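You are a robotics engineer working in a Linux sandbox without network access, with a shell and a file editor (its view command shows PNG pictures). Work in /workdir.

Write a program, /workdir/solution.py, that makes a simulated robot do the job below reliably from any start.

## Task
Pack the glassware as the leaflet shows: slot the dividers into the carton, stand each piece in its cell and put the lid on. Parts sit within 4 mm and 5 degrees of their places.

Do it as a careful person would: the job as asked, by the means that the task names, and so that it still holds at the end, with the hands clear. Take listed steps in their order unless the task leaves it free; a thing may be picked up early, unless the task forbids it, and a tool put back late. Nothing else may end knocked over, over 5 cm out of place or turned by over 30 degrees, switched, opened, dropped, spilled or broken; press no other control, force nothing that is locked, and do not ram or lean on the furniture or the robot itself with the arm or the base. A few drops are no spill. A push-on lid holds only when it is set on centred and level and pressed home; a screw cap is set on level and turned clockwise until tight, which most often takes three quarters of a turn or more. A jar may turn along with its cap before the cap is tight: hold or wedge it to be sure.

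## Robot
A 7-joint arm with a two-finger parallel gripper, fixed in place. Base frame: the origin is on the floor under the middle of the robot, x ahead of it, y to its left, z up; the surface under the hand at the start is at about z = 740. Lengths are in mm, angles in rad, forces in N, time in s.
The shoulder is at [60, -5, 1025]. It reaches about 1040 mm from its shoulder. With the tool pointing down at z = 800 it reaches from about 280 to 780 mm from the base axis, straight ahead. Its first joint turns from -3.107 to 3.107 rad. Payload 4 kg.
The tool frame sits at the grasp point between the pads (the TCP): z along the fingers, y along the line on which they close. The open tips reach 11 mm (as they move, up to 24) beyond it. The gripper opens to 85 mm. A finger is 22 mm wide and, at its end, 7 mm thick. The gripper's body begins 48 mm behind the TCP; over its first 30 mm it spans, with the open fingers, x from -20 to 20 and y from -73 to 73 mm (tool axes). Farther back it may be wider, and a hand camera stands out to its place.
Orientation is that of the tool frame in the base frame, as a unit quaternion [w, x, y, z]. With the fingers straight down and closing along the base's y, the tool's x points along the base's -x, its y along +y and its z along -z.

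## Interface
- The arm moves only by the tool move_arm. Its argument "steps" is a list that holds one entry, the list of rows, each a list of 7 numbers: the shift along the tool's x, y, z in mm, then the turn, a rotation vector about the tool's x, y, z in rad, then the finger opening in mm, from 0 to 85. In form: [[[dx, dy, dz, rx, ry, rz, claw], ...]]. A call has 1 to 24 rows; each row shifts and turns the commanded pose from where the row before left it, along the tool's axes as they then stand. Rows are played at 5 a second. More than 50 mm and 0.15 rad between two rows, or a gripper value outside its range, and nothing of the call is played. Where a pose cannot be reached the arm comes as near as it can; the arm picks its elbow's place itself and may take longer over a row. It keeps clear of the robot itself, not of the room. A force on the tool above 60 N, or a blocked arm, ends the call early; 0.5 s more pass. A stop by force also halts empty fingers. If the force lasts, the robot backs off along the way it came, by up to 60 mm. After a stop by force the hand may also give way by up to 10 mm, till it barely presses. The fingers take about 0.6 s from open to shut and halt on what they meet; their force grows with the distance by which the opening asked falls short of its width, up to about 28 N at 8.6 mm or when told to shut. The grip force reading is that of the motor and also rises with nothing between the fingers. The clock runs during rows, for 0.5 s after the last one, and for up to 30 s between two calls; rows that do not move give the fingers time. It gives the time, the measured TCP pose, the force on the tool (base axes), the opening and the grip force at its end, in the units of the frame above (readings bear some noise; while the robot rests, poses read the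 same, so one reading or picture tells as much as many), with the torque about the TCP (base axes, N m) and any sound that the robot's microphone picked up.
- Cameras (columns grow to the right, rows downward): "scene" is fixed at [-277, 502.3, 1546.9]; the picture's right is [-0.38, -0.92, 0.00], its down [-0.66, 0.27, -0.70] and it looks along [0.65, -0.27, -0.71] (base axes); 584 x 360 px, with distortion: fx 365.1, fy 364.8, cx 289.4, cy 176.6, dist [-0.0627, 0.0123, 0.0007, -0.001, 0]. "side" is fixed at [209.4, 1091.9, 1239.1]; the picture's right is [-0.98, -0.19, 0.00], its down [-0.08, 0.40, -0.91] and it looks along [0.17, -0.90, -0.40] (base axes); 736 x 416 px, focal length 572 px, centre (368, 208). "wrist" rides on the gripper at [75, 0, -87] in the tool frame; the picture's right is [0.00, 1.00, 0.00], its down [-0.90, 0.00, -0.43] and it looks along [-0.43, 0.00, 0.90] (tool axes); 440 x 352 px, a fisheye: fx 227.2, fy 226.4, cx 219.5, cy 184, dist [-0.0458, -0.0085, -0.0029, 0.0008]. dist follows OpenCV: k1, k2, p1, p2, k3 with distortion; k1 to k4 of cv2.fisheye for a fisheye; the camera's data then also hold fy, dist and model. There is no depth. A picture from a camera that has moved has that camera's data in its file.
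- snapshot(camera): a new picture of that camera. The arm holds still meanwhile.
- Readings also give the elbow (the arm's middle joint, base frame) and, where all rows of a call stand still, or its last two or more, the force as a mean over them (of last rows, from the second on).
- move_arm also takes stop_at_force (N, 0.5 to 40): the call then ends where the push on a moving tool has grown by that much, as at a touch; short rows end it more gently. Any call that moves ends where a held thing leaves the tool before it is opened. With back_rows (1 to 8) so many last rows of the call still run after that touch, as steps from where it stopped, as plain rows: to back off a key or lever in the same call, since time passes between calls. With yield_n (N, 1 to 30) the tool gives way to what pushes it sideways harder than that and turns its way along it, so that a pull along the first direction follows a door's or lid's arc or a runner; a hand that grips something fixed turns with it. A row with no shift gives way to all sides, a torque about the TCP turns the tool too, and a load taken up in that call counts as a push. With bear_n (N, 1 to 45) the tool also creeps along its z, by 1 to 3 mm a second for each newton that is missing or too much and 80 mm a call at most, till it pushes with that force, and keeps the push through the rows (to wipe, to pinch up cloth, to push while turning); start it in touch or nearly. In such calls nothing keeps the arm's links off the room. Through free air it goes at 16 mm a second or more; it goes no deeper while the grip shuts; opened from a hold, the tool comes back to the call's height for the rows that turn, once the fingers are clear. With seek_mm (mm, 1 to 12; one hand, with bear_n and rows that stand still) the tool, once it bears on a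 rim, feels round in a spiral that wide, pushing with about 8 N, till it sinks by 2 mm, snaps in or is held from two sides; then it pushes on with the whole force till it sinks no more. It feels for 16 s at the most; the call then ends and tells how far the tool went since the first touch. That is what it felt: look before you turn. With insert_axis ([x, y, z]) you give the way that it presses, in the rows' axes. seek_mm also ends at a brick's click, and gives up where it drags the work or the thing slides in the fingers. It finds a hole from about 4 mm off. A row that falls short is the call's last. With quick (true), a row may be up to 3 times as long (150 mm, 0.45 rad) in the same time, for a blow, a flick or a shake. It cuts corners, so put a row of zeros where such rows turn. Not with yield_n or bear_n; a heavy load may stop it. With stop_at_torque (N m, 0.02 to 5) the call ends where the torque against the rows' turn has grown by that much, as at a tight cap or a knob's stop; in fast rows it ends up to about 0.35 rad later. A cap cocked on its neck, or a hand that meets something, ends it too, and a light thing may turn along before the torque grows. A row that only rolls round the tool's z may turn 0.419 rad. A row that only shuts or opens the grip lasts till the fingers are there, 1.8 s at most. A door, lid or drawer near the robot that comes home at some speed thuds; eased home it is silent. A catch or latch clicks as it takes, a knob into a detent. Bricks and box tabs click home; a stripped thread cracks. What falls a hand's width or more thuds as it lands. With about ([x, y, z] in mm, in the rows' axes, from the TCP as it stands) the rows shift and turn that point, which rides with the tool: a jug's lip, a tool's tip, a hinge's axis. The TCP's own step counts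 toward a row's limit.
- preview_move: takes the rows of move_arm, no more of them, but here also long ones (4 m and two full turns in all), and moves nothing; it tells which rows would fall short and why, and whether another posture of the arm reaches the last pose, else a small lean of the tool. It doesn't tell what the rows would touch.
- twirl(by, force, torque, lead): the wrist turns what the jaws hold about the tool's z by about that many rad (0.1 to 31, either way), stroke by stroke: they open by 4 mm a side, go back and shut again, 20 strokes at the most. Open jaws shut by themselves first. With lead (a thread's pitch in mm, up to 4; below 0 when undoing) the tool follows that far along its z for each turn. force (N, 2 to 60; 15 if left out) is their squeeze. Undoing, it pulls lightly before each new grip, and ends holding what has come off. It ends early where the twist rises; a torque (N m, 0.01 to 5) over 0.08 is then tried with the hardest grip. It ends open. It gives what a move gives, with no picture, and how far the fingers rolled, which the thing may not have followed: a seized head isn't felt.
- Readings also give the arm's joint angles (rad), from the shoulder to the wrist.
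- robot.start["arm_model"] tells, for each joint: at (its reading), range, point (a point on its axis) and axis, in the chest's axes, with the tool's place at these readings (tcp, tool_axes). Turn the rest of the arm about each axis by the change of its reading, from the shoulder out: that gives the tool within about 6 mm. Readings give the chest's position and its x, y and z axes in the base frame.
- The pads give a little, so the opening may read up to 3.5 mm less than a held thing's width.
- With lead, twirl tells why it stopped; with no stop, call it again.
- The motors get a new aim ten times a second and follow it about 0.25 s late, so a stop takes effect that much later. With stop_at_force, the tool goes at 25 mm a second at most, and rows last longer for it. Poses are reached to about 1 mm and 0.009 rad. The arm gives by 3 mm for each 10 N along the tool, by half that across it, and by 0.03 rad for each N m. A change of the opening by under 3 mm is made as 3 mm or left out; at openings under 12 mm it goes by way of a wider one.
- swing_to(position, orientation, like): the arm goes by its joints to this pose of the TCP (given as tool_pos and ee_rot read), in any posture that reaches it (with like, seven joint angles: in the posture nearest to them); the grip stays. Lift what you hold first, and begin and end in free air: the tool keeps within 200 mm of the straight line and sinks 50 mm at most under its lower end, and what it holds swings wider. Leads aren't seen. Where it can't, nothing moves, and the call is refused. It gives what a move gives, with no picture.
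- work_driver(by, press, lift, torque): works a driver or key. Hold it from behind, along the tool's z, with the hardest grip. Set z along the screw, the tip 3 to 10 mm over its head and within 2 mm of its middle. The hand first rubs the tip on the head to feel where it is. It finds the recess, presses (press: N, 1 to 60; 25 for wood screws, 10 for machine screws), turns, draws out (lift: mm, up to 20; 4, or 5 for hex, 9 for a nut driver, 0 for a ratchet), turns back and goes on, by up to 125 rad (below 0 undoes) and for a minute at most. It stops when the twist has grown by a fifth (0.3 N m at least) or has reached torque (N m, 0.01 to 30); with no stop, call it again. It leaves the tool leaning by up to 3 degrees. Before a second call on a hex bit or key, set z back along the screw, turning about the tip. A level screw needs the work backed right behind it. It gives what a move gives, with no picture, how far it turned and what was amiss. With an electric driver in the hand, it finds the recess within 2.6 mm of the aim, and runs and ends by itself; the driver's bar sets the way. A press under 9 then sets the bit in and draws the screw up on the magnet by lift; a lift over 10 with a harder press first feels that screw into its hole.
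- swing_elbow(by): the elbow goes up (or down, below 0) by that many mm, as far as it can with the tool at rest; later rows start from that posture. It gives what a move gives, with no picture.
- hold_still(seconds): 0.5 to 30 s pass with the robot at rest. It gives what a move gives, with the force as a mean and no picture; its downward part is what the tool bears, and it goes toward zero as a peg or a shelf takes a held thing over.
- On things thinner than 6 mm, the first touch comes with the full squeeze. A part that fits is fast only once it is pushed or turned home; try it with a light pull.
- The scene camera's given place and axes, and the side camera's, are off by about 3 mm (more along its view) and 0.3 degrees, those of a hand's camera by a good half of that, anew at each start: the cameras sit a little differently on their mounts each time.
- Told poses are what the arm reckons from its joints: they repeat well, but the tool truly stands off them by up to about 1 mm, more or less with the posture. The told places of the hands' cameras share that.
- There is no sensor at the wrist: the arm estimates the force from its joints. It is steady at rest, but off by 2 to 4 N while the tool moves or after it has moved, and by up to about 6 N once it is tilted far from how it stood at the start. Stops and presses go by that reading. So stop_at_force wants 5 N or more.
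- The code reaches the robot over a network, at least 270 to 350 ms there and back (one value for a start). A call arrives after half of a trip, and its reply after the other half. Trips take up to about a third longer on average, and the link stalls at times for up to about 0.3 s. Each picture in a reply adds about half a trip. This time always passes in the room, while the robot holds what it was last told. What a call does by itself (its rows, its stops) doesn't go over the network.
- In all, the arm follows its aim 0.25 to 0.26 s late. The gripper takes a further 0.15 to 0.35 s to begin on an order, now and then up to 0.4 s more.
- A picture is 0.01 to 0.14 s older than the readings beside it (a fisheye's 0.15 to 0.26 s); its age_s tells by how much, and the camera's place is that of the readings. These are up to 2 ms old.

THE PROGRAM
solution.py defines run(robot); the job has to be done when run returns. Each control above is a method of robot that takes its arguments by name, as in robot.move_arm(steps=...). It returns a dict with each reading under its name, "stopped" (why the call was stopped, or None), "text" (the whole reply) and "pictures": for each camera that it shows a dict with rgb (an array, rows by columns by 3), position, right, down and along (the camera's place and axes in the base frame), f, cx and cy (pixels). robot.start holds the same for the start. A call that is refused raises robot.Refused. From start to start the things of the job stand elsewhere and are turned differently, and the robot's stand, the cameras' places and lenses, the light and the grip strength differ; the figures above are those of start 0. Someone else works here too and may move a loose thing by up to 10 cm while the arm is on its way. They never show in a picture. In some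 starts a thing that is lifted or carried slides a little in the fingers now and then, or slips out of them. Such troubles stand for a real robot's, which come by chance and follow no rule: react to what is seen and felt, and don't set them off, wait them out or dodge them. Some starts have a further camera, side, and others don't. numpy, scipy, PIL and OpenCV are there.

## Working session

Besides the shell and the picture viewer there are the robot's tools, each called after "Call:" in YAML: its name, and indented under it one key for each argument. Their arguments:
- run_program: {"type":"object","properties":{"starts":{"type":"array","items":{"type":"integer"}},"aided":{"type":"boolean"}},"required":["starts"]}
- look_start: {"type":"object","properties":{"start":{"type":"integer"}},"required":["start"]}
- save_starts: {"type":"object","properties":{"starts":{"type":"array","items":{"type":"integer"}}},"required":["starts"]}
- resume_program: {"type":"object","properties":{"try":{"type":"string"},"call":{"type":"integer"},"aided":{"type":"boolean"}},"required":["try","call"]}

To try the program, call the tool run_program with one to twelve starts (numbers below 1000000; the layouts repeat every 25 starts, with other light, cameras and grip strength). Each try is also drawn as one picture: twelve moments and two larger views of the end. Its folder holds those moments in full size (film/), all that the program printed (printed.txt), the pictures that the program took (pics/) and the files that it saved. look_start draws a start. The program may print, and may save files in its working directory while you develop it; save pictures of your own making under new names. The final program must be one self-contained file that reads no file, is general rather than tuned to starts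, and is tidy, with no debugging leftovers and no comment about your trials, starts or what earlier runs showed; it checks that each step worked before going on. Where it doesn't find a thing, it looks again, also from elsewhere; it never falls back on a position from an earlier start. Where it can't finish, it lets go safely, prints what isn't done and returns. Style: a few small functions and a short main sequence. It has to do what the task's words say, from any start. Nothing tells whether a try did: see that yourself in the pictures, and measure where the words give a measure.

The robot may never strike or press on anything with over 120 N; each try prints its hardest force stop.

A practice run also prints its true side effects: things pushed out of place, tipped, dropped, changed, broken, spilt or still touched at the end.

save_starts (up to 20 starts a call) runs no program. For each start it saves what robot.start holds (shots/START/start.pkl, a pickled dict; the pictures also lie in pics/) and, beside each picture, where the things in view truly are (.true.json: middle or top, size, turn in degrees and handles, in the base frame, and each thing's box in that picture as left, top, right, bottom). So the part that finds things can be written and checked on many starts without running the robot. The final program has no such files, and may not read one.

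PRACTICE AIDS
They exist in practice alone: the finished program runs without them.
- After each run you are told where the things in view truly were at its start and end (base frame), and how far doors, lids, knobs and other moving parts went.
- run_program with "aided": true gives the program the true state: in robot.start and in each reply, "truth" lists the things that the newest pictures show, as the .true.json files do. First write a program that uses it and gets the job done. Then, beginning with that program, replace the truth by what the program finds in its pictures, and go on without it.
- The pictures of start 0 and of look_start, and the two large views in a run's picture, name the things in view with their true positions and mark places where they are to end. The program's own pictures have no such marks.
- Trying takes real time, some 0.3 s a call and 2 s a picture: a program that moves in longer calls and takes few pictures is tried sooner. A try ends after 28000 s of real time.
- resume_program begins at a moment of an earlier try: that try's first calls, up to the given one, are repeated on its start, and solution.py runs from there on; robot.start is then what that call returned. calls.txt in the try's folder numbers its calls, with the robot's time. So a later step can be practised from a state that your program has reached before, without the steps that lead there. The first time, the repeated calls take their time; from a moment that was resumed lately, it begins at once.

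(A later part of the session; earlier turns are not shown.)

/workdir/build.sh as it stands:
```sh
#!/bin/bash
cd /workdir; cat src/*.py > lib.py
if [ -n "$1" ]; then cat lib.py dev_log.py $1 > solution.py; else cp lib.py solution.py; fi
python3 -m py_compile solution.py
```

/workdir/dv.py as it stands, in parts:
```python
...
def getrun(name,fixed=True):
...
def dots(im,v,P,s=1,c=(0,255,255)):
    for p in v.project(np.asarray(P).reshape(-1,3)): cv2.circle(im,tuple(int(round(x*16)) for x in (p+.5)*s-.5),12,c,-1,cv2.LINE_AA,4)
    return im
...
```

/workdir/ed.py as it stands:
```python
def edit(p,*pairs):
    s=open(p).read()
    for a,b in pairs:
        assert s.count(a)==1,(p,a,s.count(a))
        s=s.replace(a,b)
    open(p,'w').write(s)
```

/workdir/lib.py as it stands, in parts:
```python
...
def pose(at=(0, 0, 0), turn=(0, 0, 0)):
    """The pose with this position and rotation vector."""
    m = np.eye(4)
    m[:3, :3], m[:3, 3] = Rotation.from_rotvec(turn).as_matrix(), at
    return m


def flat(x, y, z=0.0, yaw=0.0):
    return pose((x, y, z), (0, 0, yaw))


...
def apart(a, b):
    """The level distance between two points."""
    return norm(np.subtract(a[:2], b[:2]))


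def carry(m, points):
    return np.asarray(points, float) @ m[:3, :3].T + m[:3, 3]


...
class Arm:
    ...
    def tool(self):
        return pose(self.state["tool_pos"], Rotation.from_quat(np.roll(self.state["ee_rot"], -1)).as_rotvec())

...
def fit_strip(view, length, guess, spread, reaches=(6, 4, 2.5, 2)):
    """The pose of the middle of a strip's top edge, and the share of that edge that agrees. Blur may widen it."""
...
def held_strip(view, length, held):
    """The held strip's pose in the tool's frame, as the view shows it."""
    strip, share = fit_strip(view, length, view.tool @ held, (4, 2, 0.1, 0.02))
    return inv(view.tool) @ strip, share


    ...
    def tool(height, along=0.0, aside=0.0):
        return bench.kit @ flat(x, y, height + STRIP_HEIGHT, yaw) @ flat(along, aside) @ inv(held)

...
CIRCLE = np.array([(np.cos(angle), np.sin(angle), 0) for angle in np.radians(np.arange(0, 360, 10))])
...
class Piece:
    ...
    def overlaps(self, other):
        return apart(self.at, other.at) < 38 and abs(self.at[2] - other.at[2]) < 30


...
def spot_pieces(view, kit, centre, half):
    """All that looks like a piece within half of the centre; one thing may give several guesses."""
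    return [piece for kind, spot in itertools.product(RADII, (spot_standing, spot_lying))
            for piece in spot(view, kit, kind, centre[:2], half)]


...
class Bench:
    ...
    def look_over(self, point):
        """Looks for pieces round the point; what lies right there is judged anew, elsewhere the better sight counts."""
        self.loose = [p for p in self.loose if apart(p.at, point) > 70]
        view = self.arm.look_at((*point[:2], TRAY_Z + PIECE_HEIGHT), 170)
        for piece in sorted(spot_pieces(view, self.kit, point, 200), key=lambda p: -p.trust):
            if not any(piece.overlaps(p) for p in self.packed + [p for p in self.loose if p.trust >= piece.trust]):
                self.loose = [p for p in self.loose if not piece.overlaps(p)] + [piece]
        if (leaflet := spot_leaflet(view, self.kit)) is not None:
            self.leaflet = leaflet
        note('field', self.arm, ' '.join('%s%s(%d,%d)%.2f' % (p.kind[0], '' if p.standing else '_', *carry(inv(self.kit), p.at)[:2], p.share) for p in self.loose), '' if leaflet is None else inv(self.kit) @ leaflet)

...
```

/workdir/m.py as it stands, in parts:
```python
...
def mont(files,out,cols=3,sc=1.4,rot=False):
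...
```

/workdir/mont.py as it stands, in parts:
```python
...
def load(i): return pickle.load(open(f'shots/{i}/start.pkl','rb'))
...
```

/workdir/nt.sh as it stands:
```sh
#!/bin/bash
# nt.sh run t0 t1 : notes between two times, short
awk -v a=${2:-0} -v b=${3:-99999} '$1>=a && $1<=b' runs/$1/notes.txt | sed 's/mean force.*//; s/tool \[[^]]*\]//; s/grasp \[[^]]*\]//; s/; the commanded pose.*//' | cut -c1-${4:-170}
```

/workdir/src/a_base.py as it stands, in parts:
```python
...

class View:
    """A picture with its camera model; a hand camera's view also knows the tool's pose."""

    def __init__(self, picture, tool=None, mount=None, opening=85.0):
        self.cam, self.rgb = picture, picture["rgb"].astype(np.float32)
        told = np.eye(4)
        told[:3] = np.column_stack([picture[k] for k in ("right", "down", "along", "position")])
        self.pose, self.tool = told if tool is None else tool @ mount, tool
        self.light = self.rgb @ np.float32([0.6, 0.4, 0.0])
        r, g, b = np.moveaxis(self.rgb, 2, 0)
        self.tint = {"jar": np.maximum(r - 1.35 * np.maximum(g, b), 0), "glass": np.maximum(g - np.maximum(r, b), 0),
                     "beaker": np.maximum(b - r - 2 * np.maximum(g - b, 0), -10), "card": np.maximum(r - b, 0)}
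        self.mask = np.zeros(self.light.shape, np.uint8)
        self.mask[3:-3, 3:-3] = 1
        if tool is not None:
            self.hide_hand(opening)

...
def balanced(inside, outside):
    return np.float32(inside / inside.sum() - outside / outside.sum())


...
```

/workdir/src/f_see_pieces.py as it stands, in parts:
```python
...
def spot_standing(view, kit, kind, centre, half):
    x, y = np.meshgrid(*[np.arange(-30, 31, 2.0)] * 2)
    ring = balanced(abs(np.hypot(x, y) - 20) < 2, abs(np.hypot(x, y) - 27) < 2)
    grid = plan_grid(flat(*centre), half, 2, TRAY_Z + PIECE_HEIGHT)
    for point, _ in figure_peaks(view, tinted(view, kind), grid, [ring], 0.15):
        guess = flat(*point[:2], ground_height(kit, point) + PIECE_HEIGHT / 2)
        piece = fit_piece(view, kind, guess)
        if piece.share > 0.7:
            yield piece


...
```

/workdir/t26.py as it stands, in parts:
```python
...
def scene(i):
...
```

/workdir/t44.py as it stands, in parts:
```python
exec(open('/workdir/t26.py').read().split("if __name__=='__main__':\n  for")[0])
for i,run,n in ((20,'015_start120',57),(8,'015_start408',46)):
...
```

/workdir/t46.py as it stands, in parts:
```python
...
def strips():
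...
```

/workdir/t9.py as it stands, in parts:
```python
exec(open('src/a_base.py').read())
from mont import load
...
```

View /workdir/v/a.png

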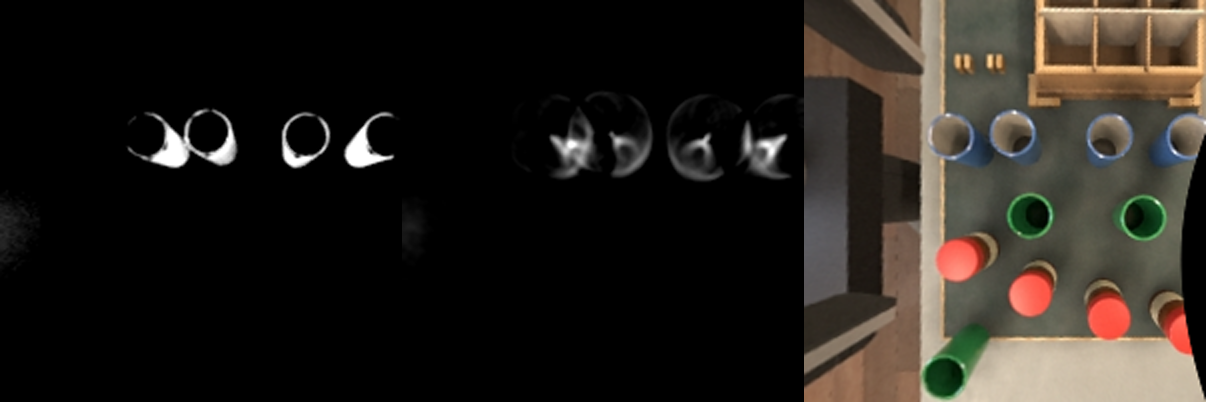

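```bash
cd /workdir && cat t26.py | head -40; ls runs | head -60 | tr '\n' ' '; python3 - <<'E'
import pickle
L=pickle.load(open('/workdir/runs/015_start103/log.pkl','rb')); print(L.keys())
L=pickle.load(open('/workdir/runs/016_start807/log.pkl','rb')); print(L['views'][31]['truth'])
E
```

```text
exec(open('/workdir/dv.py').read().split("if __name__")[0])
def note(*a): pass
KIND={'small beaker':'beaker','cordial glass':'glass','spice jar':'jar'}
LEAF={3:(-202,178,-.04),17:(-254,166,.04),20:(-210,134,0),23:(-174,138,.2),22:(-258,150,0),5:(-130,154,-.04),8:(-186,142,.16),19:(-258,174,-.08),2:(-242,182,-.04),13:(-154,138,.12),
      4:(-250,152,0.03),6:(-192,155,0),7:(-200,145,.1),12:(-200,190,0),16:(-190,160,0),18:(-190,180,0),11:(-190,180,-.05),15:(-200,160,0)}
EXTRA={8:(-364,191),12:(-310,195),16:(-395,195),18:(-375,190),11:(-390,190),15:(-405,195),13:(-385,195)}
def scene(i):
    a=fakearm(i); T=truth(i); t=[t for t in T if t['name'].startswith('long')]
    c=np.mean([x['centre'][:2] for x in t],0); yaw=np.radians(t[0]['yaw'])
    K=flat(*c,0,yaw)@flat(0,170)
    if norm(K[:2,3])<norm(c): K=flat(*c,0,yaw+np.pi)@flat(0,170)
    F=Bench(a); F.kit=K; l=LEAF.get(i,(-220,150,0)); F.leaflet=K@flat(l[0],l[1],742,l[2])
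    if i in EXTRA: T=T+[dict(name='spice jar',centre=carry(K,(*EXTRA[i],762)))]
    for x in T:
        if 'strip' in x['name']: continue
        if x['centre'][2]>780: P=flat(*x['centre'])
        else:
            q=carry(inv(K),x['centre']); P=flat(*x['centre'],yaw_of(K)+(np.pi/2 if q[1]>150 else np.pi))@pose(turn=(0,np.pi/2,0))
        p=Piece(KIND[x['name']],P,1)
        if not any(p.overlaps(q) for q in F.loose): F.loose.append(p)
    return a,K,F
def simulate(a,K,F,cells=CELLS):
    o=[]
    for kind,x,y in cells:
        for n in range(6):
            P=[p for p in F.loose if p.kind==kind]
            if not P: break
            w=min(P,key=lambda p:500*(not p.standing)+norm(p.at-K[:3,3]))
            try: p,g,pl=choose_move(F,w,F.cell(x,y))
            except Trouble: o.append('FAIL'); F.loose=[q for q in F.loose if q is not w]; break
            room=F.room(p.pose@g,p); F.loose=[q for q in F.loose if q is not p]
            if apart(pl[:3,3],carry(K,(x,y,0)))<10:
                l=round(10*np.arccos(min(1,-g[2,2])))
                o.append(kind[0]+('%d/%d'%(l,min(room,9)) if l or room<9 else '')); F.packed.append(Piece(kind,pl)); break
            o.append('[%s%s%s s%.1f z%.0f r%.1f>%s]'%(p.kind[0],'' if p is w else '!','_' if not p.standing else '', -np.arcsin(g[2,2]),g[2,3],room,('U' if pl[2,2]>.7 else 'L')+'%d,%d'%(*carry(inv(K),pl[:3,3])[:2].round(),))); F.loose.append(Piece(p.kind,pl,1))
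        else: o.append('LOOP')
    return ' '.join(o)
if __name__=='__main__':
  for i in map(int,sys.argv[1:]):
    t0=time.time(); o=simulate(*scene(i)); print(i,'%.0fs'%(time.time()-t0),o,flush=True)
002_start1 004_start0 005_start0 006_start0 007_start0 008_start0 009_start1 009_start13 009_start24 010_start12 010_start17 010_start18 010_start20 010_start22 010_start23 011_start102 011_start13 011_start7 012_start102 012_start112 012_start113 012_start123 013_start112 013_start113 013_start123 014_start102 014_start113 014_start117 014_start123 015_start103 015_start117 015_start120 015_start123 015_start222 015_start305 015_start408 015_start519 016_start117 016_start120 016_start206 016_start316 016_start408 016_start418 016_start511 016_start615 016_start704 016_start807 dict_keys(['views', 'head'])
[{'name': 'long divider strip', 'centre': [492.0, -220.0, 786.0], 'size': [235.0, 3.0, 56.0], 'yaw': -90.0, 'tilt': 0, 'foot_top_z': [758.0, 814.0]}, {'name': 'long divider strip', 'centre': [549.0, -220.0, 786.0], 'size': [235.0, 3.0, 56.0], 'yaw': -90.0, 'tilt': 0, 'foot_top_z': [758.0, 814.0]}, {'name': 'short divider strip', 'centre': [521.0, -220.0, 786.0], 'size': [178.0, 3.0, 56.0], 'yaw': 1.0, 'tilt': 0, 'foot_top_z': [758.0, 814.0]}, {'name': 'short divider strip', 'centre': [521.0, -163.0, 786.0], 'size': [178.0, 3.0, 56.0], 'yaw': 1.0, 'tilt': 0, 'foot_top_z': [758.0, 814.0]}, {'name': 'short divider strip', 'centre': [522.0, -277.0, 786.0], 'size': [178.0, 3.0, 56.0], 'yaw': 0.0, 'tilt': 0, 'foot_top_z': [758.0, 814.0]}, {'name': 'small beaker', 'centre': [345.0, -25.0, 792.0], 'size': [46.0, 46.0, 76.0], 'yaw': -90.0, 'tilt': 0, 'foot_top_z': [754.0, 830.0]}, {'name': 'small beaker', 'centre': [407.0, -28.0, 792.0], 'size': [46.0, 46.0, 76.0], 'yaw': 169.0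, 'tilt': 0, 'foot_top_z': [754.0, 830.0]}, {'name': 'small beaker', 'centre': [505.0, -25.0, 792.0], 'size': [46.0, 46.0, 76.0], 'yaw': -90.0, 'tilt': 0, 'foot_top_z': [754.0, 830.0]}, {'name': 'small beaker', 'centre': [585.0, -25.0, 792.0], 'size': [46.0, 46.0, 76.0], 'yaw': -90.0, 'tilt': 0, 'foot_top_z': [754.0, 830.0]}, {'name': 'cordial glass', 'centre': [339.0, 217.0, 792.0], 'size': [46.0, 46.0, 76.0], 'yaw': 9.0, 'tilt': 0, 'foot_top_z': [754.0, 830.0]}, {'name': 'cordial glass', 'centre': [425.0, 55.0, 792.0], 'size': [46.0, 46.0, 76.0], 'yaw': -90.0, 'tilt': 0, 'foot_top_z': [754.0, 830.0]}, {'name': 'cordial glass', 'centre': [539.0, 57.0, 792.0], 'size': [46.0, 46.0, 76.0], 'yaw': 69.0, 'tilt': 0, 'foot_top_z': [754.0, 830.0]}, {'name': 'cordial glass', 'centre': [719.0, 58.0, 762.0], 'size': [46.0, 46.0, 76.0], 'yaw': 89.0, 'tilt': 89, 'foot_top_z': [729.0, 795.0]}, {'name': 'spice jar', 'centre': [351.0, 100.0, 792.0], 'size': [44.0, 44.0, 76.0], 'yaw': 96.0, 'tilt': 0, 'foot_top_z': [754.0, 830.0]}, {'name': 'spice jar', 'centre': [425.0, 135.0, 792.0], 'size': [44.0, 44.0, 76.0], 'yaw': -90.0, 'tilt': 0, 'foot_top_z': [754.0, 830.0]}, {'name': 'spice jar', 'centre': [505.0, 159.0, 792.0], 'size': [44.0, 44.0, 76.0], 'yaw': 102.0, 'tilt': 0, 'foot_top_z': [754.0, 830.0]}]
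```

```bash
cd /workdir && cat > t49.py <<'E'
exec(open('/workdir/t26.py').read().split("if __name__")[0])
import os
def survey_views(name):
    L,V=getrun(name); a,K,F=scene(L['start']%25)
    notes=open(f'runs/{name}/notes.txt').read().split('\n'); idx=[]
    for l in notes:
        w=l.split()
        if len(w)>2 and w[2]=='near' and idx: break
        if len(w)>2 and w[2]=='field': idx.append(int(w[1][1:]))
    return L,[V[i] for i in idx],K,F
def centre(v):
    return (v.tool@pose((0,0,170)))[:3,3]
tot=np.zeros(4,int)
for name in sorted(os.path.basename(d) for d in glob.glob('runs/01[2-9]_*')+glob.glob('runs/02*')):
    try: L,S,K,F=survey_views(name)
    except Exception as e: print(name,repr(e)); continue
    if not S: continue
    loose=[]; nfalse=0; nhit=0
    for v in S[:4]:
        point=centre(v)
        loose = [p for p in loose if apart(p.at, point) > 70]
        for piece in sorted(spot_pieces(v, K, point, 200), key=lambda p: -p.trust):
            ok=any(q.kind==piece.kind and q.standing==piece.standing and apart(q.at,piece.at)<8 for q in F.loose); nhit+=ok; nfalse+=not ok
            if not any(piece.overlaps(p) for p in [p for p in loose if p.trust >= piece.trust]):
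                loose = [p for p in loose if not piece.overlaps(p)] + [piece]
    f=lambda p:'%s%s(%d,%d)%.2f' % (p.kind[0], '' if p.standing else '_', *carry(inv(K), p.at)[:2], p.share)
    same=lambda p,q:q.kind==p.kind and q.standing==p.standing and apart(q.at,p.at)<8
    miss=[f(q) for q in F.loose if not any(same(p,q) for p in loose)]; false=[f(p) for p in loose if not any(same(p,q) for q in F.loose)]
    tot+=(nhit,nfalse,len(miss),len(false))
    print(name,len(S),nhit,nfalse,'miss',*miss,'| false',*false,flush=True)
print(tot)
E
./build.sh x_none.py; time python3 t49.py
```

```text
Traceback (most recent call last):
  File "/workdir/t49.py", line 1, in <module>
    exec(open('/workdir/t26.py').read().split("if __name__")[0])
    ~~~~^^^^^^^^^^^^^^^^^^^^^^^^^^^^^^^^^^^^^^^^^^^^^^^^^^^^^^^^
  File "<string>", line 1
    exec(open('/workdir/dv.py').read().split("
                                             ^
SyntaxError: unterminated string literal (detected at line 1)

real	0m0.057s
user	0m0.057s
sys	0m0.000s
```

```bash
cd /workdir && sed -i "1s/.*/exec(open('\/workdir\/t26.py').read().split(\"\\\\nif __name__\")[0])/" t49.py && head -1 t49.py && time python3 t49.py
```

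```text
exec(open('/workdir/t26.py').read().split("\nif __name__")[0])
013_start112 2 15 1 miss b(-195,-175)1.00 b(-195,55)1.00 j_(-310,195)1.00 | false b_(-190,-188)0.71
013_start123 2 12 3 miss b(-162,-184)1.00 b(-194,65)1.00 g_(-518,-31)1.00 j_(-514,55)1.00 | false j(-357,46)1.00
014_start102 2 15 1 miss b(-174,-203)1.00 b(-179,70)1.00 | false j(-336,84)1.00
014_start113 2 12 1 miss b(-167,-178)1.00 b(-177,-93)1.00 b(-194,65)1.00 j_(-384,195)1.00 | false
014_start123 2 12 4 miss b(-162,-184)1.00 b(-194,65)1.00 g_(-518,-31)1.00 j_(-514,55)1.00 | false j(-357,46)0.97
015_start103 5 16 8 miss b(-175,-163)1.00 b(-194,65)1.00 | false j(-355,63)1.00 g_(-388,-235)0.69
015_start117 5 17 9 miss b(-194,-174)1.00 j(-267,-217)1.00 | false j(-354,63)1.00
015_start120 5 20 7 miss b(-184,-205)1.00 | false j(-314,60)1.00
015_start123 5 21 5 miss b(-162,-184)1.00 b(-194,65)1.00 | false j(-357,46)1.00 b_(-180,57)0.65
015_start222 5 15 7 miss b(-184,-216)1.00 b(-165,-105)1.00 b(-175,-16)1.00 b(-195,65)1.00 | false j(-354,64)1.00
015_start305 5 13 4 miss b(-195,-175)1.00 b(-195,-94)1.00 | false j(-344,105)1.00
015_start408 5 19 2 miss b(-194,-217)1.00 b(-189,-113)1.00 b(-195,65)1.00 | false
015_start519 5 21 3 miss b(-202,-200)1.00 b(-195,-14)1.00 | false j(-356,65)0.94
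016_start117 5 22 5 miss b(-194,-174)1.00 | false j(-353,64)1.00
016_start120 5 24 5 miss b(-184,-205)1.00 | false j(-313,63)1.00
016_start206 5 22 4 miss b(-193,-203)1.00 b(-163,48)1.00 | false j(-354,66)1.00
016_start316 5 22 5 miss b(-166,-203)1.00 b(-195,64)1.00 j_(-395,195)1.00 | false j_(-374,195)0.69 b_(-178,55)0.73
016_start408 5 23 1 miss b(-194,-217)1.00 b(-189,-113)1.00 b(-195,65)1.00 | false
016_start418 5 24 5 miss b(-166,-219)1.00 b(-177,-100)1.00 b(-194,65)1.00 j_(-375,189)1.00 | false b_(-156,-240)0.69 j_(-359,175)0.66
016_start511 5 17 4 miss b(-208,-157)1.00 b(-195,-95)1.00 b(-195,-15)1.00 j_(-389,190)1.00 | false j_(-389,177)0.71
016_start615 5 23 5 miss b(-195,-175)1.00 b(-172,-89)1.00 b(-203,-8)1.00 b(-205,83)1.00 j_(-405,194)1.00 | false j_(-386,172)0.70
016_start704 5 17 5 miss b(-172,-214)1.00 b(-181,-92)1.00 b(-195,-14)1.00 b(-194,65)1.00 | false j(-355,65)0.97
016_start807 5 23 5 miss b(-195,-175)1.00 b(-192,-113)1.00 b(-194,-15)1.00 b(-194,65)1.00 | false j(-393,68)0.97
[425  99  66  24]
real	2m13.908s
user	2m6.841s
sys	0m3.494s
```

```bash
cd /workdir && python3 - <<'E'
from ed import edit
edit('src/a_base.py',
('''        self.cam, self.rgb = picture, picture["rgb"].astype(np.float32)
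''','''        self.cam, self.rgb = picture, without_cast(picture["rgb"].astype(np.float32))
'''),
('''class View:
''','''def without_cast(rgb):
    """The picture with the colour of its light taken out, judged by all that is nearly grey."""
    lit = rgb[(rgb[..., 1] > 25) & (rgb[..., 1] < 220)]
    shades = lit / lit[:, 1:2]
    greys = shades[abs(shades - 1).max(1) < 0.22]
    return rgb / np.median(greys, axis=0) if len(greys) > 500 else rgb


class View:
'''))
edit('src/f_see_pieces.py',
('''    x, y = np.meshgrid(*[np.arange(-30, 31, 2.0)] * 2)
    ring = balanced(abs(np.hypot(x, y) - 20) < 2, abs(np.hypot(x, y) - 27) < 2)
''','''    radius = np.hypot(*np.meshgrid(*[np.arange(-30, 31, 2.0)] * 2))
    ring = balanced(abs(radius - 20.5) < 1.8, abs(radius - (15 if kind == "beaker" else 27)) < 2)
'''))
E
./build.sh x_none.py; time python3 t49.py
```

```text
013_start112 2 18 2 miss j_(-310,195)1.00 | false
013_start123 2 16 4 miss g_(-518,-31)1.00 j_(-514,55)1.00 | false j(-357,46)1.00
014_start102 2 19 1 miss | false j(-336,84)1.00
014_start113 2 16 1 miss j_(-384,195)1.00 | false
014_start123 2 16 4 miss g_(-518,-31)1.00 j_(-514,55)1.00 | false j(-357,46)0.97
015_start103 5 17 8 miss | false g_(-389,-236)0.74 j(-354,64)0.97
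015_start117 5 19 8 miss j(-267,-217)1.00 | false j(-354,63)1.00
015_start120 5 21 6 miss | false j(-314,60)1.00
015_start123 5 25 5 miss | false j(-357,46)1.00
015_start222 5 21 7 miss b(-184,-216)1.00 | false j(-354,64)1.00
015_start305 5 17 3 miss b(-195,-175)1.00 | false j(-344,105)0.95
015_start408 5 24 3 miss b(-194,-217)1.00 | false
015_start519 5 23 3 miss b(-202,-200)1.00 | false j(-356,65)0.97
016_start117 5 25 5 miss | false j(-353,64)1.00
016_start120 5 27 4 miss | false j(-313,63)0.97
016_start206 5 27 4 miss | false j(-356,66)1.00
016_start316 5 27 5 miss j_(-395,195)1.00 | false j_(-374,194)0.56
016_start408 5 29 1 miss | false
016_start418 5 24 4 miss j_(-375,189)1.00 | false j_(-357,174)0.48
016_start511 5 23 2 miss j_(-389,190)1.00 | false j_(-390,176)0.69
016_start615 5 27 3 miss j_(-405,194)1.00 | false j_(-387,172)0.66
016_start704 5 24 5 miss | false j(-355,65)0.97
016_start807 5 26 5 miss | false j(-393,68)0.97
[511  93  15  20]
real	2m55.472s
user	2m51.162s
sys	0m2.300s
```

```bash
cd /workdir && cat > t50.py <<'E'
exec(open('/workdir/t49.py').read().split("tot=np")[0])
ims=[]
for name in ['015_start222','015_start305','015_start408','015_start519','015_start117','015_start103']:
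    L,S,K,F=survey_views(name); v=S[0]
    im=np.clip(v.rgb[...,::-1],0,255).astype(np.uint8).copy(); im[v.mask==0]//=2
    cv2.putText(im,name,(3,16),0,0.5,(0,255,255),1)
    for p in spot_pieces(v,K,centre(v),200): dots(im,v,carry(p.pose,CIRCLE[::3]*21+(0,0,38)))
    ims.append(im)
m.mont(ims,'v/a.png',3,1.0)
E
python3 t50.py
```

```text
(no output)
```

View /workdir/v/a.png

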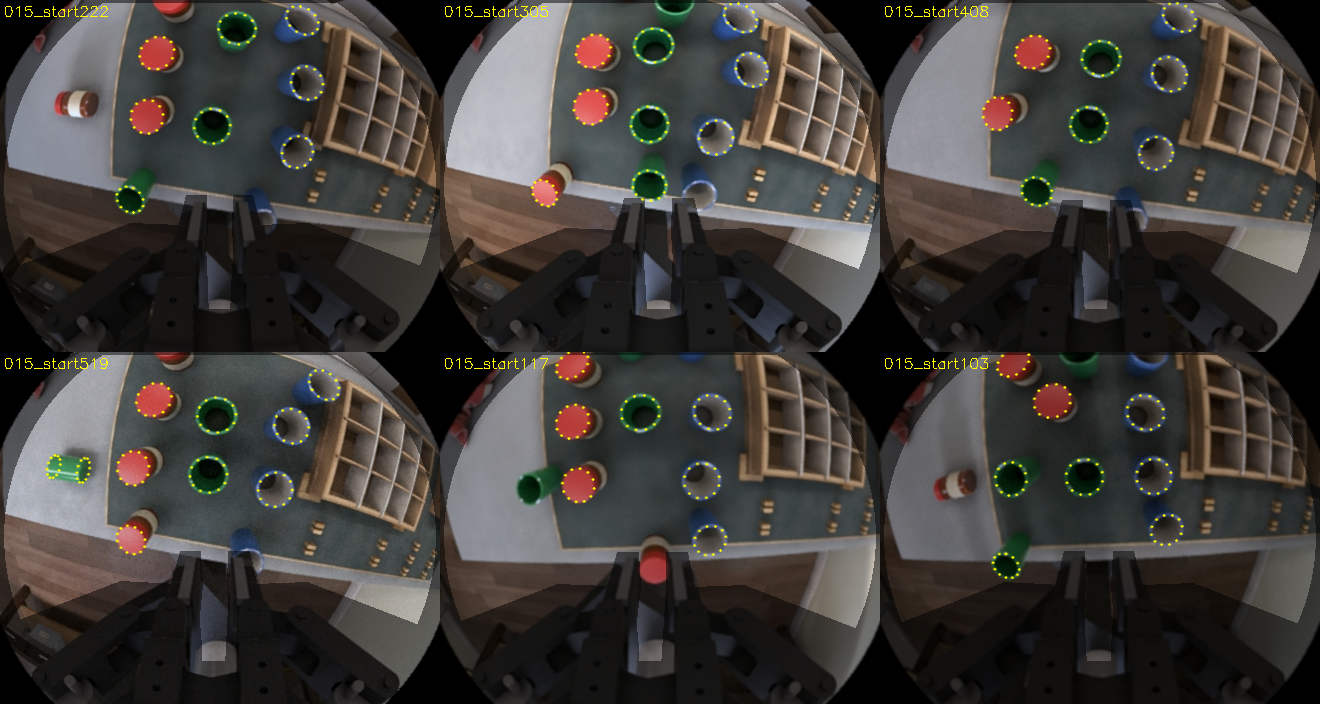

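```bash
cd /workdir && ./nt.sh 016_start206 0 330 150; cat t46.py; python3 t46.py | tail -70
```

```text
0 v-1 == finding the carton F [0.0, 0.0, 0.0] w 85.1
45 v5 == divider 1 F [1.0, -1.9, -1.3] w 85.1
50 v6 rack 1.00 [0.1 -150.2 810.0 | 0 0 -0] F [2.3, -0.2, -0.2] w 85.1
64 v8   carton 0.84 [0.3 0.0 0.5 | 0 0 1] F [1.3, -1.2, -0.5] w 2.7
64 v8 hover 0.82 [0.1 0.2 0.0 | 0 -0 -1] [-0.6 0.1 -0.0 | 0 0 2] [0.3 0.0 0.5 | 0 0 1] F [1.3, -1.2, -0.5] w 2.7
74 v8 down 1.08 F [0.8, -0.9, 0.6] w 2.7
78 v9 seated 0.96 [-0.0 28.8 814.0 | 0 0 -1] F [-0.1, -0.6, -2.6] w 16.7
78 v9 == divider 2 F [-0.1, -0.6, -2.6] w 16.7
83 v10 rack 0.96 [-0.2 -189.9 810.0 | 0 0 -0] F [2.1, -1.2, 0.0] w 85.1
96 v12   carton 0.86 [0.3 0.4 0.3 | 0 0 2] F [-0.5, -0.9, -0.7] w 2.7
96 v12 hover 1.00 [0.1 0.1 0.0 | 0 0 2] [-1.3 -0.3 -0.0 | 0 0 4] [0.3 0.4 0.3 | 0 0 2] F [-0.5, -0.9, -0.7] w 2.7
107 v12 down 1.44 F [-0.6, -1.5, 2.5] w 2.7
110 v13 seated 0.96 [-0.0 -28.0 814.0 | 0 0 1] F [-1.0, -1.2, -3.2] w 16.7
110 v13 == divider 3 F [-1.0, -1.2, -3.2] w 16.7
115 v14 rack 0.96 [284.2 -201.3 810.0 | 0 0 0] F [1.2, -0.9, -1.0] w 84.7
130 v16   carton 0.83 [-0.3 0.4 -0.4 | 0 0 2] F [0.9, -1.2, -1.2] w 2.7
130 v16 hover 1.00 [-2.5 0.2 -0.0 | 0 -0 -2] [-0.9 0.1 -0.0 | 0 -0 0] [-0.3 0.4 -0.4 | 0 0 2] F [0.9, -1.2, -1.2] w 2.7
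130 v16 TROUBLE the divider has slid in the fingers F [0.9, -1.2, -1.2] w 2.7
143 v17 SHORT [5.4 -0.3 -18.7 | 0 4 -1] stopped in row 6: the force on the tool changed by as much as was asked
150 v18 rack 0.90 [288.8 -206.1 810.0 | 0 0 -5] F [1.6, -0.8, 0.1] w 85.1
165 v20   carton 0.84 [0.1 -0.0 -0.2 | 0 0 0] F [0.7, -0.2, -1.6] w 2.7
165 v20 hover 1.00 [-0.7 0.1 0.0 | -0 0 6] [-2.6 2.0 -0.0 | 0 0 -8] [0.1 -0.0 -0.2 | 0 0 0] F [0.7, -0.2, -1.6] w 2.7
175 v20 down 3.33 F [3.1, 2.6, 3.8] w 2.7
180 v21 seated 0.92 [0.3 0.0 814.0 | 0 0 1568] F [2.7, 0.0, -2.5] w 16.7
180 v21 == divider 4 F [2.7, 0.0, -2.5] w 16.7
186 v22 rack 1.00 [283.5 -167.7 810.0 | 0 0 -3] F [0.7, -1.6, -1.9] w 84.7
195 v23 SHORT [-9.5 0.1 25.2 | 1 -0 -1] stopped in row 6: the held thing left the tool
195 v23 TROUBLE the arm was stopped on its way F [2.2, -1.1, -2.9] w 0.0 stopped in row 6: the held thing left the tool
201 v25 rack 0.94 [287.0 -165.5 810.0 | 0 0 -7] F [0.4, -1.0, -0.3] w 85.1
216 v27   carton 0.87 [0.3 -1.2 0.3 | 0 0 -2] F [1.6, -0.1, 0.4] w 2.7
216 v27 hover 1.00 [0.3 -0.0 0.0 | 0 0 -0] [1.1 -1.1 0.0 | 0 -0 -4] [0.3 -1.2 0.3 | 0 0 -2] F [1.6, -0.1, 0.4] w 2.7
227 v27 down 4.95 F [-0.2, -1.9, 7.2] w 2.7
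231 v28 seated 0.92 [-56.9 0.0 814.0 | 0 0 1572] F [1.4, -1.0, -1.6] w 16.7
231 v28 == divider 5 F [1.4, -1.0, -1.6] w 16.7
237 v29 lid 1.00 [361.3 78.9 816.4 | -4 79 1638] F [1.2, -0.3, -3.1] w 85.1 
243 v30 rack 0.96 [284.5 -130.7 810.0 | 0 0 -2] F [1.0, -0.3, -0.9] w 85.1
257 v32   carton 0.78 [0.1 -1.3 -0.3 | 0 0 -3] F [2.4, -1.3, 0.4] w 2.7
257 v32 hover 1.00 [0.9 -0.0 0.0 | 0 0 1] [-0.9 0.1 -0.0 | 0 -0 4] [0.1 -1.3 -0.3 | 0 0 -3] F [2.4, -1.3, 0.4] w 2.7
267 v32 down 2.07 F [0.0, -0.8, 3.4] w 2.7
271 v33 seated 0.96 [56.6 -0.0 814.0 | 0 0 1571] F [0.7, -0.1, -1.0] w 16.7
271 v33 == finding the pieces F [0.7, -0.1, -1.0] w 16.7
290 v35   carton 0.97 [-0.4 0.6 -0.3 | 0 0 1] F [0.8, -0.8, -1.0] w 85.1
297 v36 field g(-278,20)1.00 b(-195,-13)1.00 b(-195,-93)1.00 g(-275,-93)0.94 j(-372,-28)0.97 j(-355,-93)0.93 g(-359,-209)0.89 j_(-512,-103)0.74  F [2.
301 v37 field g(-278,20)1.00 b(-195,-13)1.00 b(-195,-93)1.00 g(-275,-93)0.94 j(-355,-93)0.93 g(-359,-209)0.89 j(-372,-27)0.97 j(-355,66)1.00 j_(-511,-
306 v38 field g(-278,20)1.00 b(-195,-13)1.00 b(-195,-93)1.00 g(-275,-93)0.94 j(-355,-93)0.93 g(-359,-209)0.89 j(-372,-27)0.97 j_(-511,-103)0.78 j(-356
310 v39 field g(-278,20)1.00 b(-195,-13)1.00 b(-195,-93)1.00 g(-275,-93)0.94 j(-355,-93)0.93 g(-359,-209)0.89 j(-372,-27)0.97 j_(-511,-103)0.78 j(-354
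310 v39 == jar 1 F [-0.6, 2.3, -0.8] w 85.1
313 v40 field g(-278,20)1.00 b(-195,-13)1.00 b(-195,-93)1.00 g(-275,-93)0.94 j(-355,-93)0.93 g(-359,-209)0.89 j(-372,-27)0.97 j_(-511,-103)0.78 g_(-26
318 v41 near 0.88 [0.1 0.4 0.2 | -0 -1 0] room 27.72 in [-0.0 0.0 42.1 | 2721 1571 0] F [1.2, 0.1, 0.4] w 62.3
exec(open('/workdir/dv.py').read().split("if __name__")[0])
import re
def strips():
  for run in sorted(glob.glob('runs/01[56]_*')):
    L,V=getrun(run[5:])
    for line in open(run+'/notes.txt'):
        w=line.split()
        if w[2]!='rack': continue
        n=int(w[1][1:]); v=V[n]; k=int(v.tag[-1])-1; length=RACKS[k][0]
        ahead=(v.tool@pose((40,0,110)))[:3,3]
        def tr(v,p):
            t=min((t for t in v.e['truth'] if 'strip' in t['name']),key=lambda t:apart(t['centre'],p)); P=flat(*t['centre'][:2],t['centre'][2]+28,np.radians(t['yaw']))
            return P if P[:3,0]@v.tool[:3,0]>0 else P@flat(0,0,yaw=np.pi)
        yield run,k,length,V,n,tr
if __name__=='__main__':
  R=[]
  for run,k,length,V,n,tr in strips():
    v,g=V[n],V[n+1]; T=tr(g,g.tool[:3,3]); T0=tr(v,g.tool[:3,3])
    a,s=fit_strip(v,length,T0,(4,4,.1,.03),(10,6,4,2.5,2)); b,s2=fit_strip(g,length,T,(4,2,.1,.02))
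    R.append((k,(inv(T0)@a)[0,3],(inv(T)@b)[0,3],(inv(T0)@T)[0,3],(inv(g.tool)@T)[2,3]))
    if abs(R[-1][1])>1.3 or abs(R[-1][2])>1.3: print(run[5:],n,np.round(R[-1],1))
  R=np.array(R)
  for k in range(5): print(k,len(R[R[:,0]==k]),R[R[:,0]==k,1:].mean(0),R[R[:,0]==k,1:].std(0))
015_start222 10 [ 1.  -1.8 -0.3 -0.7  4.2]
015_start222 23 [ 4.  -1.5 -0.1 -0.7  3.6]
015_start305 21 [ 2.   1.5 -0.1  0.7  1.7]
015_start408 10 [ 1.  -1.5  0.2 -0.7  3. ]
015_start408 24 [ 4.  -1.3  0.3 -0.7  2.9]
015_start519 6 [ 0.  -1.6 -0.6 -0.7  3.6]
015_start519 28 [ 4.  -1.5 -0.6  0.   4.2]
016_start120 6 [ 0.   2.2 -0.5  0.   0.7]
016_start206 18 [ 2.   2.4  1.  -0.7 -9.1]
016_start206 25 [ 3.  -0.7 -3.2  0.7 -7.1]
016_start418 6 [ 0.   1.4 -1.1  0.  -0. ]
016_start418 10 [ 1.   1.6 -1.1  0.   1.1]
016_start511 10 [ 1.  -1.4 -0.1  0.   3.3]
016_start615 10 [ 1.   1.  -1.5  0.   1.5]
016_start615 18 [ 2.   2.  -0.8  0.   0.4]
016_start615 22 [ 3.   2.  -0.9  0.   0.9]
016_start615 28 [ 4.   1.9 -0.7  0.   1.1]
0 19 [ 0.078 -0.349 -0.037  2.481] [0.829 0.416 0.428 0.973]
1 21 [-0.142 -0.459 -0.236  2.558] [0.898 0.502 0.333 0.858]
2 20 [ 0.284 -0.052  0.141  1.924] [0.884 0.429 0.424 2.725]
3 19 [-0.025 -0.192  0.074  2.173] [0.726 0.846 0.453 2.356]
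4 23 [-0.148 -0.095 -0.184  2.483] [0.837 0.498 0.374 0.923]
```

```bash
cd /workdir && cat > t51.py <<'E'
exec(open('/workdir/t46.py').read().split("\nif __name__")[0])
R=[]
for run,k,length,V,n,tr in strips():
    if n+2>=len(V): continue
    g,h=V[n+1],V[n+2]
    if h.e['opening']<1 or h.e['opening']>5 or h.tool[2,3]<860: continue
    def near(v):
        t=min((t for t in v.e['truth'] if 'strip' in t['name']),key=lambda t:norm(np.array(t['centre'])+(0,0,28)-v.tool[:3,3]))
        P=flat(*t['centre'][:2],t['centre'][2]+28,np.radians(t['yaw']))
        return (P if P[:3,0]@v.tool[:3,0]>0 else P@flat(0,0,yaw=np.pi)),t['tilt']
    (A,ta),(B,tb)=near(g),near(h)
    a,b=inv(g.tool)@A,inv(h.tool)@B
    d=(inv(a)@b)[:3,3]
    fa,s1=held_strip(g,length,a); fb,s2=held_strip(h,length,fa)
    e=(inv(fa)@fb)[:3,3]
    R.append((*d,e[0]))
    if abs(d).max()>1.6 or abs(e[0])>1.2 or tb: print(run[5:],n,k,'true',d.round(1),ta,tb,'seen',e.round(1),round(s2,2))
R=np.array(R); print(len(R),R.mean(0),R.std(0))
E
python3 t51.py
```

```text
015_start103 14 2 true [ 0.1 -1.  -1.8] 0 1 seen [-1.2 -0.  -0. ] 1.0
015_start103 24 4 true [-0.5 -0.4 -2.2] 0 1 seen [-1.4  0.1 -0. ] 1.0
015_start117 18 3 true [0.4 0.9 0.5] 0 1 seen [0.1 0.  0. ] 1.0
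015_start305 17 2 true [-0.1  0.3  0.4] 0 0 seen [ 2.7 -0.   0. ] 1.0
015_start519 23 4 true [ 0.1 -0.8 -0.5] 0 0 seen [ 2. -0.  0.] 1.0
016_start206 14 2 true [-0.5 -0.5 -6.3] 0 1 seen [-2.5  0.2 -0. ] 1.0
016_start206 18 2 true [-0.7 -0.8 -0.5] 7 10 seen [-0.6 -0.  -0. ] 0.9
016_start206 25 3 true [-0.2  0.3 -0. ] 7 7 seen [ 0.3 -0.   0. ] 1.0
016_start316 24 4 true [ 0.6 -0.6  0.8] 0 0 seen [3.7 0.1 0. ] 1.0
016_start316 29 4 true [ 0.6 -0.3  0.2] 0 0 seen [3.7 0.1 0. ] 1.0
016_start316 34 4 true [ 1.3 -0.9  1.1] 0 0 seen [3.7 0.  0. ] 1.0
016_start316 39 4 true [ 0.1 -0.7  0.3] 0 0 seen [ 3.3 -0.   0. ] 1.0
016_start615 10 1 true [ 0.1  0.4 -2.5] 0 0 seen [-1.6 -0.2 -0. ] 1.0
016_start807 14 2 true [ 1.3 -0.4 -3.5] 0 3 seen [-0.7  0.1 -0. ] 1.0
99 [ 0.025 -0.129  0.039  0.069] [0.535 0.484 0.947 0.905]
```

```bash
cd /workdir && cat > t52.py <<'E'
exec(open('/workdir/t46.py').read().split("\nif __name__")[0])
R=[]
for run,k,length,V,n,tr in strips():
    v,g=V[n],V[n+1]; T=tr(g,g.tool[:3,3]); T0=tr(v,g.tool[:3,3])
    if (inv(g.tool)@T)[2,3]<-3: continue
    a,s=fit_strip(v,length,T0,(4,4,.1,.03),(10,6,4,2.5,2)); b,s2=fit_strip(g,length,a,(4,2,.1,.02))
    R.append((k,(inv(T)@a)[0,3],(inv(T)@b)[0,3]))
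R=np.array(R)
for w in np.arange(0,1.01,.125):
    e=R[:,1]*(1-w)+R[:,2]*w; print(w,e.mean().round(2),e.std().round(2),abs(e).max().round(2),np.sqrt((e**2).mean()).round(2))
E
python3 t52.py; grep -h " down " runs/01[56]_*/notes.txt | awk '$1<330' | awk '{print int($4)}' | sort -n | uniq -c
```

```text
0.0 0.04 0.78 2.16 0.78
0.125 0.01 0.68 1.83 0.68
0.25 -0.02 0.59 1.49 0.59
0.375 -0.05 0.51 1.33 0.51
0.5 -0.08 0.44 1.29 0.45
0.625 -0.11 0.4 1.26 0.42
0.75 -0.14 0.4 1.22 0.42
0.875 -0.17 0.43 1.18 0.46
1.0 -0.2 0.48 1.48 0.52
      9 0
     81 1
     15 2
      1 3
      3 4
      1 5
      1 8
      1 24
      1 29
      1 30
```

```bash
cd /workdir && for r in runs/01[0-6]_*; do awk -v r=$r '$3=="=="{tag=$4" "$5} /left the tool/ && $3=="SHORT"{print r, $1, tag, $4,$5,$6}' $r/notes.txt; done; grep -h TROUBLE runs/01[3-6]_*/notes.txt | sed 's/.*TROUBLE//; s/ F \[.*//' | sort | uniq -c
```

```text
runs/015_start123 92 divider 2 [-16.8 0.3 44.5
runs/015_start305 94 divider 2 [-16.6 -0.4 45.9
runs/015_start305 376 jar 2 [-0.5 0.1 30.3
runs/016_start206 195 divider 4 [-9.5 0.1 25.2
runs/016_start206 574 glass 3 [-267.7 -27.9 0.5
runs/016_start206 826 beaker 3 [0.1 0.3 21.3
runs/016_start615 514 jar 4 [-0.5 -0.5 29.2
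runs/016_start807 537 glass 3 [-449.6 -122.6 -0.5
runs/016_start807 605 glass 3 [24.6 -0.2 61.5
      9  no further beaker is to be seen
     11  the arm was stopped on its way
      1  the divider does not go down
      8  the divider has slid in the fingers
      6  the glass does not go down
      7  the glass is not where it was seen
      1  the jar is not in the fingers
      3  the jar is not where it was seen
      1  the way to the glass is blockedawk: fatal: cannot open file `runs/010_start12/notes.txt' for reading: No such file or directory
awk: fatal: cannot open file `runs/010_start17/notes.txt' for reading: No such file or directory
awk: fatal: cannot open file `runs/010_start18/notes.txt' for reading: No such file or directory
awk: fatal: cannot open file `runs/010_start20/notes.txt' for reading: No such file or directory
awk: fatal: cannot open file `runs/010_start22/notes.txt' for reading: No such file or directory
awk: fatal: cannot open file `runs/010_start23/notes.txt' for reading: No such file or directory
```

```bash
cd /workdir && ./nt.sh 016_start206 555 600 200 | cut -c1-200; echo; ./nt.sh 016_start807 520 625 200; grep -h "left the tool" runs/01[1-6]_*/notes.txt | grep SHORT | cut -c1-120; grep -c "left the tool" runs/*/calls.txt | grep -v ":0"
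```

```text
559 v67 field b(-195,-13)1.00 b(-195,-93)1.00 g_(-261,191)0.87 b_(-183,-214)0.96 g(-358,-210)1.00  F [1.9, -0.8, -0.3] w 84.7 
564 v68 near 0.94 [0.1 -0.4 0.2 | 1 -0 0] room 59.45 in [-0.0 0.0 42.1 | 2721 1571 0] F [0.1, -1.2, 1.3] w 61.9
574 v68 SHORT [-267.7 -27.9 0.5 | 1 -7 -659] stopped in row 6: the held thing left the tool
579 v69 field g_(-261,191)0.87 b_(-183,-214)0.96 g(-358,-210)1.00 b(-195,-13)1.00 b(-195,-93)1.00 g(-283,-138)0.92  F [1.9, -0.4, -2.4] w 85.1 
579 v69 TROUBLE the arm was stopped on its way F [1.9, -0.4, -2.4] w 85.1 
582 v71 field g_(-261,191)0.87 b_(-183,-214)0.96 g(-358,-210)1.00 b(-195,-13)1.00 b(-195,-93)1.00 g(-283,-138)0.97  F [2.9, -0.6, -0.8] w 85.1
587 v72 near 0.86 [-0.4 -0.3 0.4 | -0 1 0] room 21.59 in [-0.0 0.0 42.1 | 2902 1202 0] F [0.8, -0.6, 1.4] w 61.9

524 v63 field g_(-277,200)0.99 b(-196,65)0.83 b_(-184,-185)1.00 b_(-176,-116)0.68 g(-439,-177)1.00  F [0.9, -0.5, 1.3] w 85.1 
528 v64 near 0.81 [-0.3 0.3 0.4 | -0 0 0] room 59.47 in [-0.0 0.0 42.1 | 2902 1202 0] F [-0.2, -2.4, 0.5] w 62.5
537 v64 SHORT [-449.6 -122.6 -0.5 | 1 -2 -1538] stopped in row 1: the held thing left the tool
543 v65 field g_(-277,200)0.99 b(-196,65)0.83 b_(-184,-185)1.00 b_(-176,-116)0.68 g_(-415,-119)0.97  F [1.0, -0.1, 1.4] w 85.1 
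543 v65 TROUBLE the arm was stopped on its way F [1.0, -0.1, 1.4] w 85.1 
549 v67 field b(-196,65)0.83 b_(-184,-185)1.00 b_(-176,-116)0.68 g_(-415,-119)0.97 g_(-276,200)0.78 [-202.0 142.0 742.2 | 0 0 80] F [0.5, 0.1, 1.3] w 85.1
556 v68 near 0.94 [0.8 -0.1 0.6 | -12 -2 0] room 4.40 in [-9.6 -0.0 -0.0 | -2221 -0 -2221] F [-0.5, -1.8, 1.3] w 50.4
579 v69 down 0.46 [-0.665, 0.576, 0.0, 2.129, 0.003, 0.44, -0.639] F [0.0, -0.8, 0.2] w 43.6
589 v70 field b(-196,65)0.83 b_(-184,-185)1.00 b_(-176,-116)0.68 g_(-415,-119)0.97 g_(0,-175)0.94 b_(-213,-9)0.70  F [0.2, -1.1, -0.9] w 85.1 
597 v71 near 0.92 [-1.2 0.2 -0.2 | 1 7 0] room 7.61 in [8.8 -0.0 9.7 | -0 -1971 -0] F [-0.2, -2.1, 0.4] w 62.5
605 v71 SHORT [24.6 -0.2 61.5 | 5 4 -1] stopped in row 5: the held thing left the tool
612 v72 field b(-196,65)0.83 b_(-184,-185)1.00 g_(-415,-119)0.97 g_(9,-166)0.99 b(-194,-15)0.94 b_(-211,-109)0.71  F [-0.2, -1.7, -0.5] w 85.1 
612 v72 TROUBLE the arm was stopped on its way F [-0.2, -1.7, -0.5] w 85.1 
616 v74 field b(-196,65)0.83 b_(-184,-185)1.00 g_(-415,-119)0.97 b(-194,-15)0.94 b_(-211,-109)0.71 g_(9,-166)0.97  F [-0.6, -1.8, 0.1] w 85.1
624 v75 near 0.98 [-1.0 0.3 -0.4 | 1 7 0] room 7.55 in [8.8 0.0 9.7 | 0 -1971 0] F [1.3, -2.1, 0.4] w 62.5
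92 v11 SHORT [-16.8 0.3 44.5 | 1 -0 1] stopped in row 5: the held thing left the tool; the commanded pose is now the mea
94 v11 SHORT [-16.6 -0.4 45.9 | 3 -3 -1] stopped in row 5: the held thing left the tool; the commanded pose is now the m
376 v46 SHORT [-0.5 0.1 30.3 | 4 -3 -0] stopped in row 5: the held thing left the tool; the commanded pose is now the me
195 v23 SHORT [-9.5 0.1 25.2 | 1 -0 -1] stopped in row 6: the held thing left the tool; the commanded pose is now the me
574 v68 SHORT [-267.7 -27.9 0.5 | 1 -7 -659] stopped in row 6: the held thing left the tool; the commanded pose is now t
826 v96 SHORT [0.1 0.3 21.3 | 1 -1 -0] stopped in row 5: the held thing left the tool; the commanded pose is now the mea
514 v57 SHORT [-0.5 -0.5 29.2 | -1 5 -2] stopped in row 5: the held thing left the tool; the commanded pose is now the m
537 v64 SHORT [-449.6 -122.6 -0.5 | 1 -2 -1538] stopped in row 1: the held thing left the tool; the commanded pose is no
605 v71 SHORT [24.6 -0.2 61.5 | 5 4 -1] stopped in row 5: the held thing left the tool; the commanded pose is now the me
```

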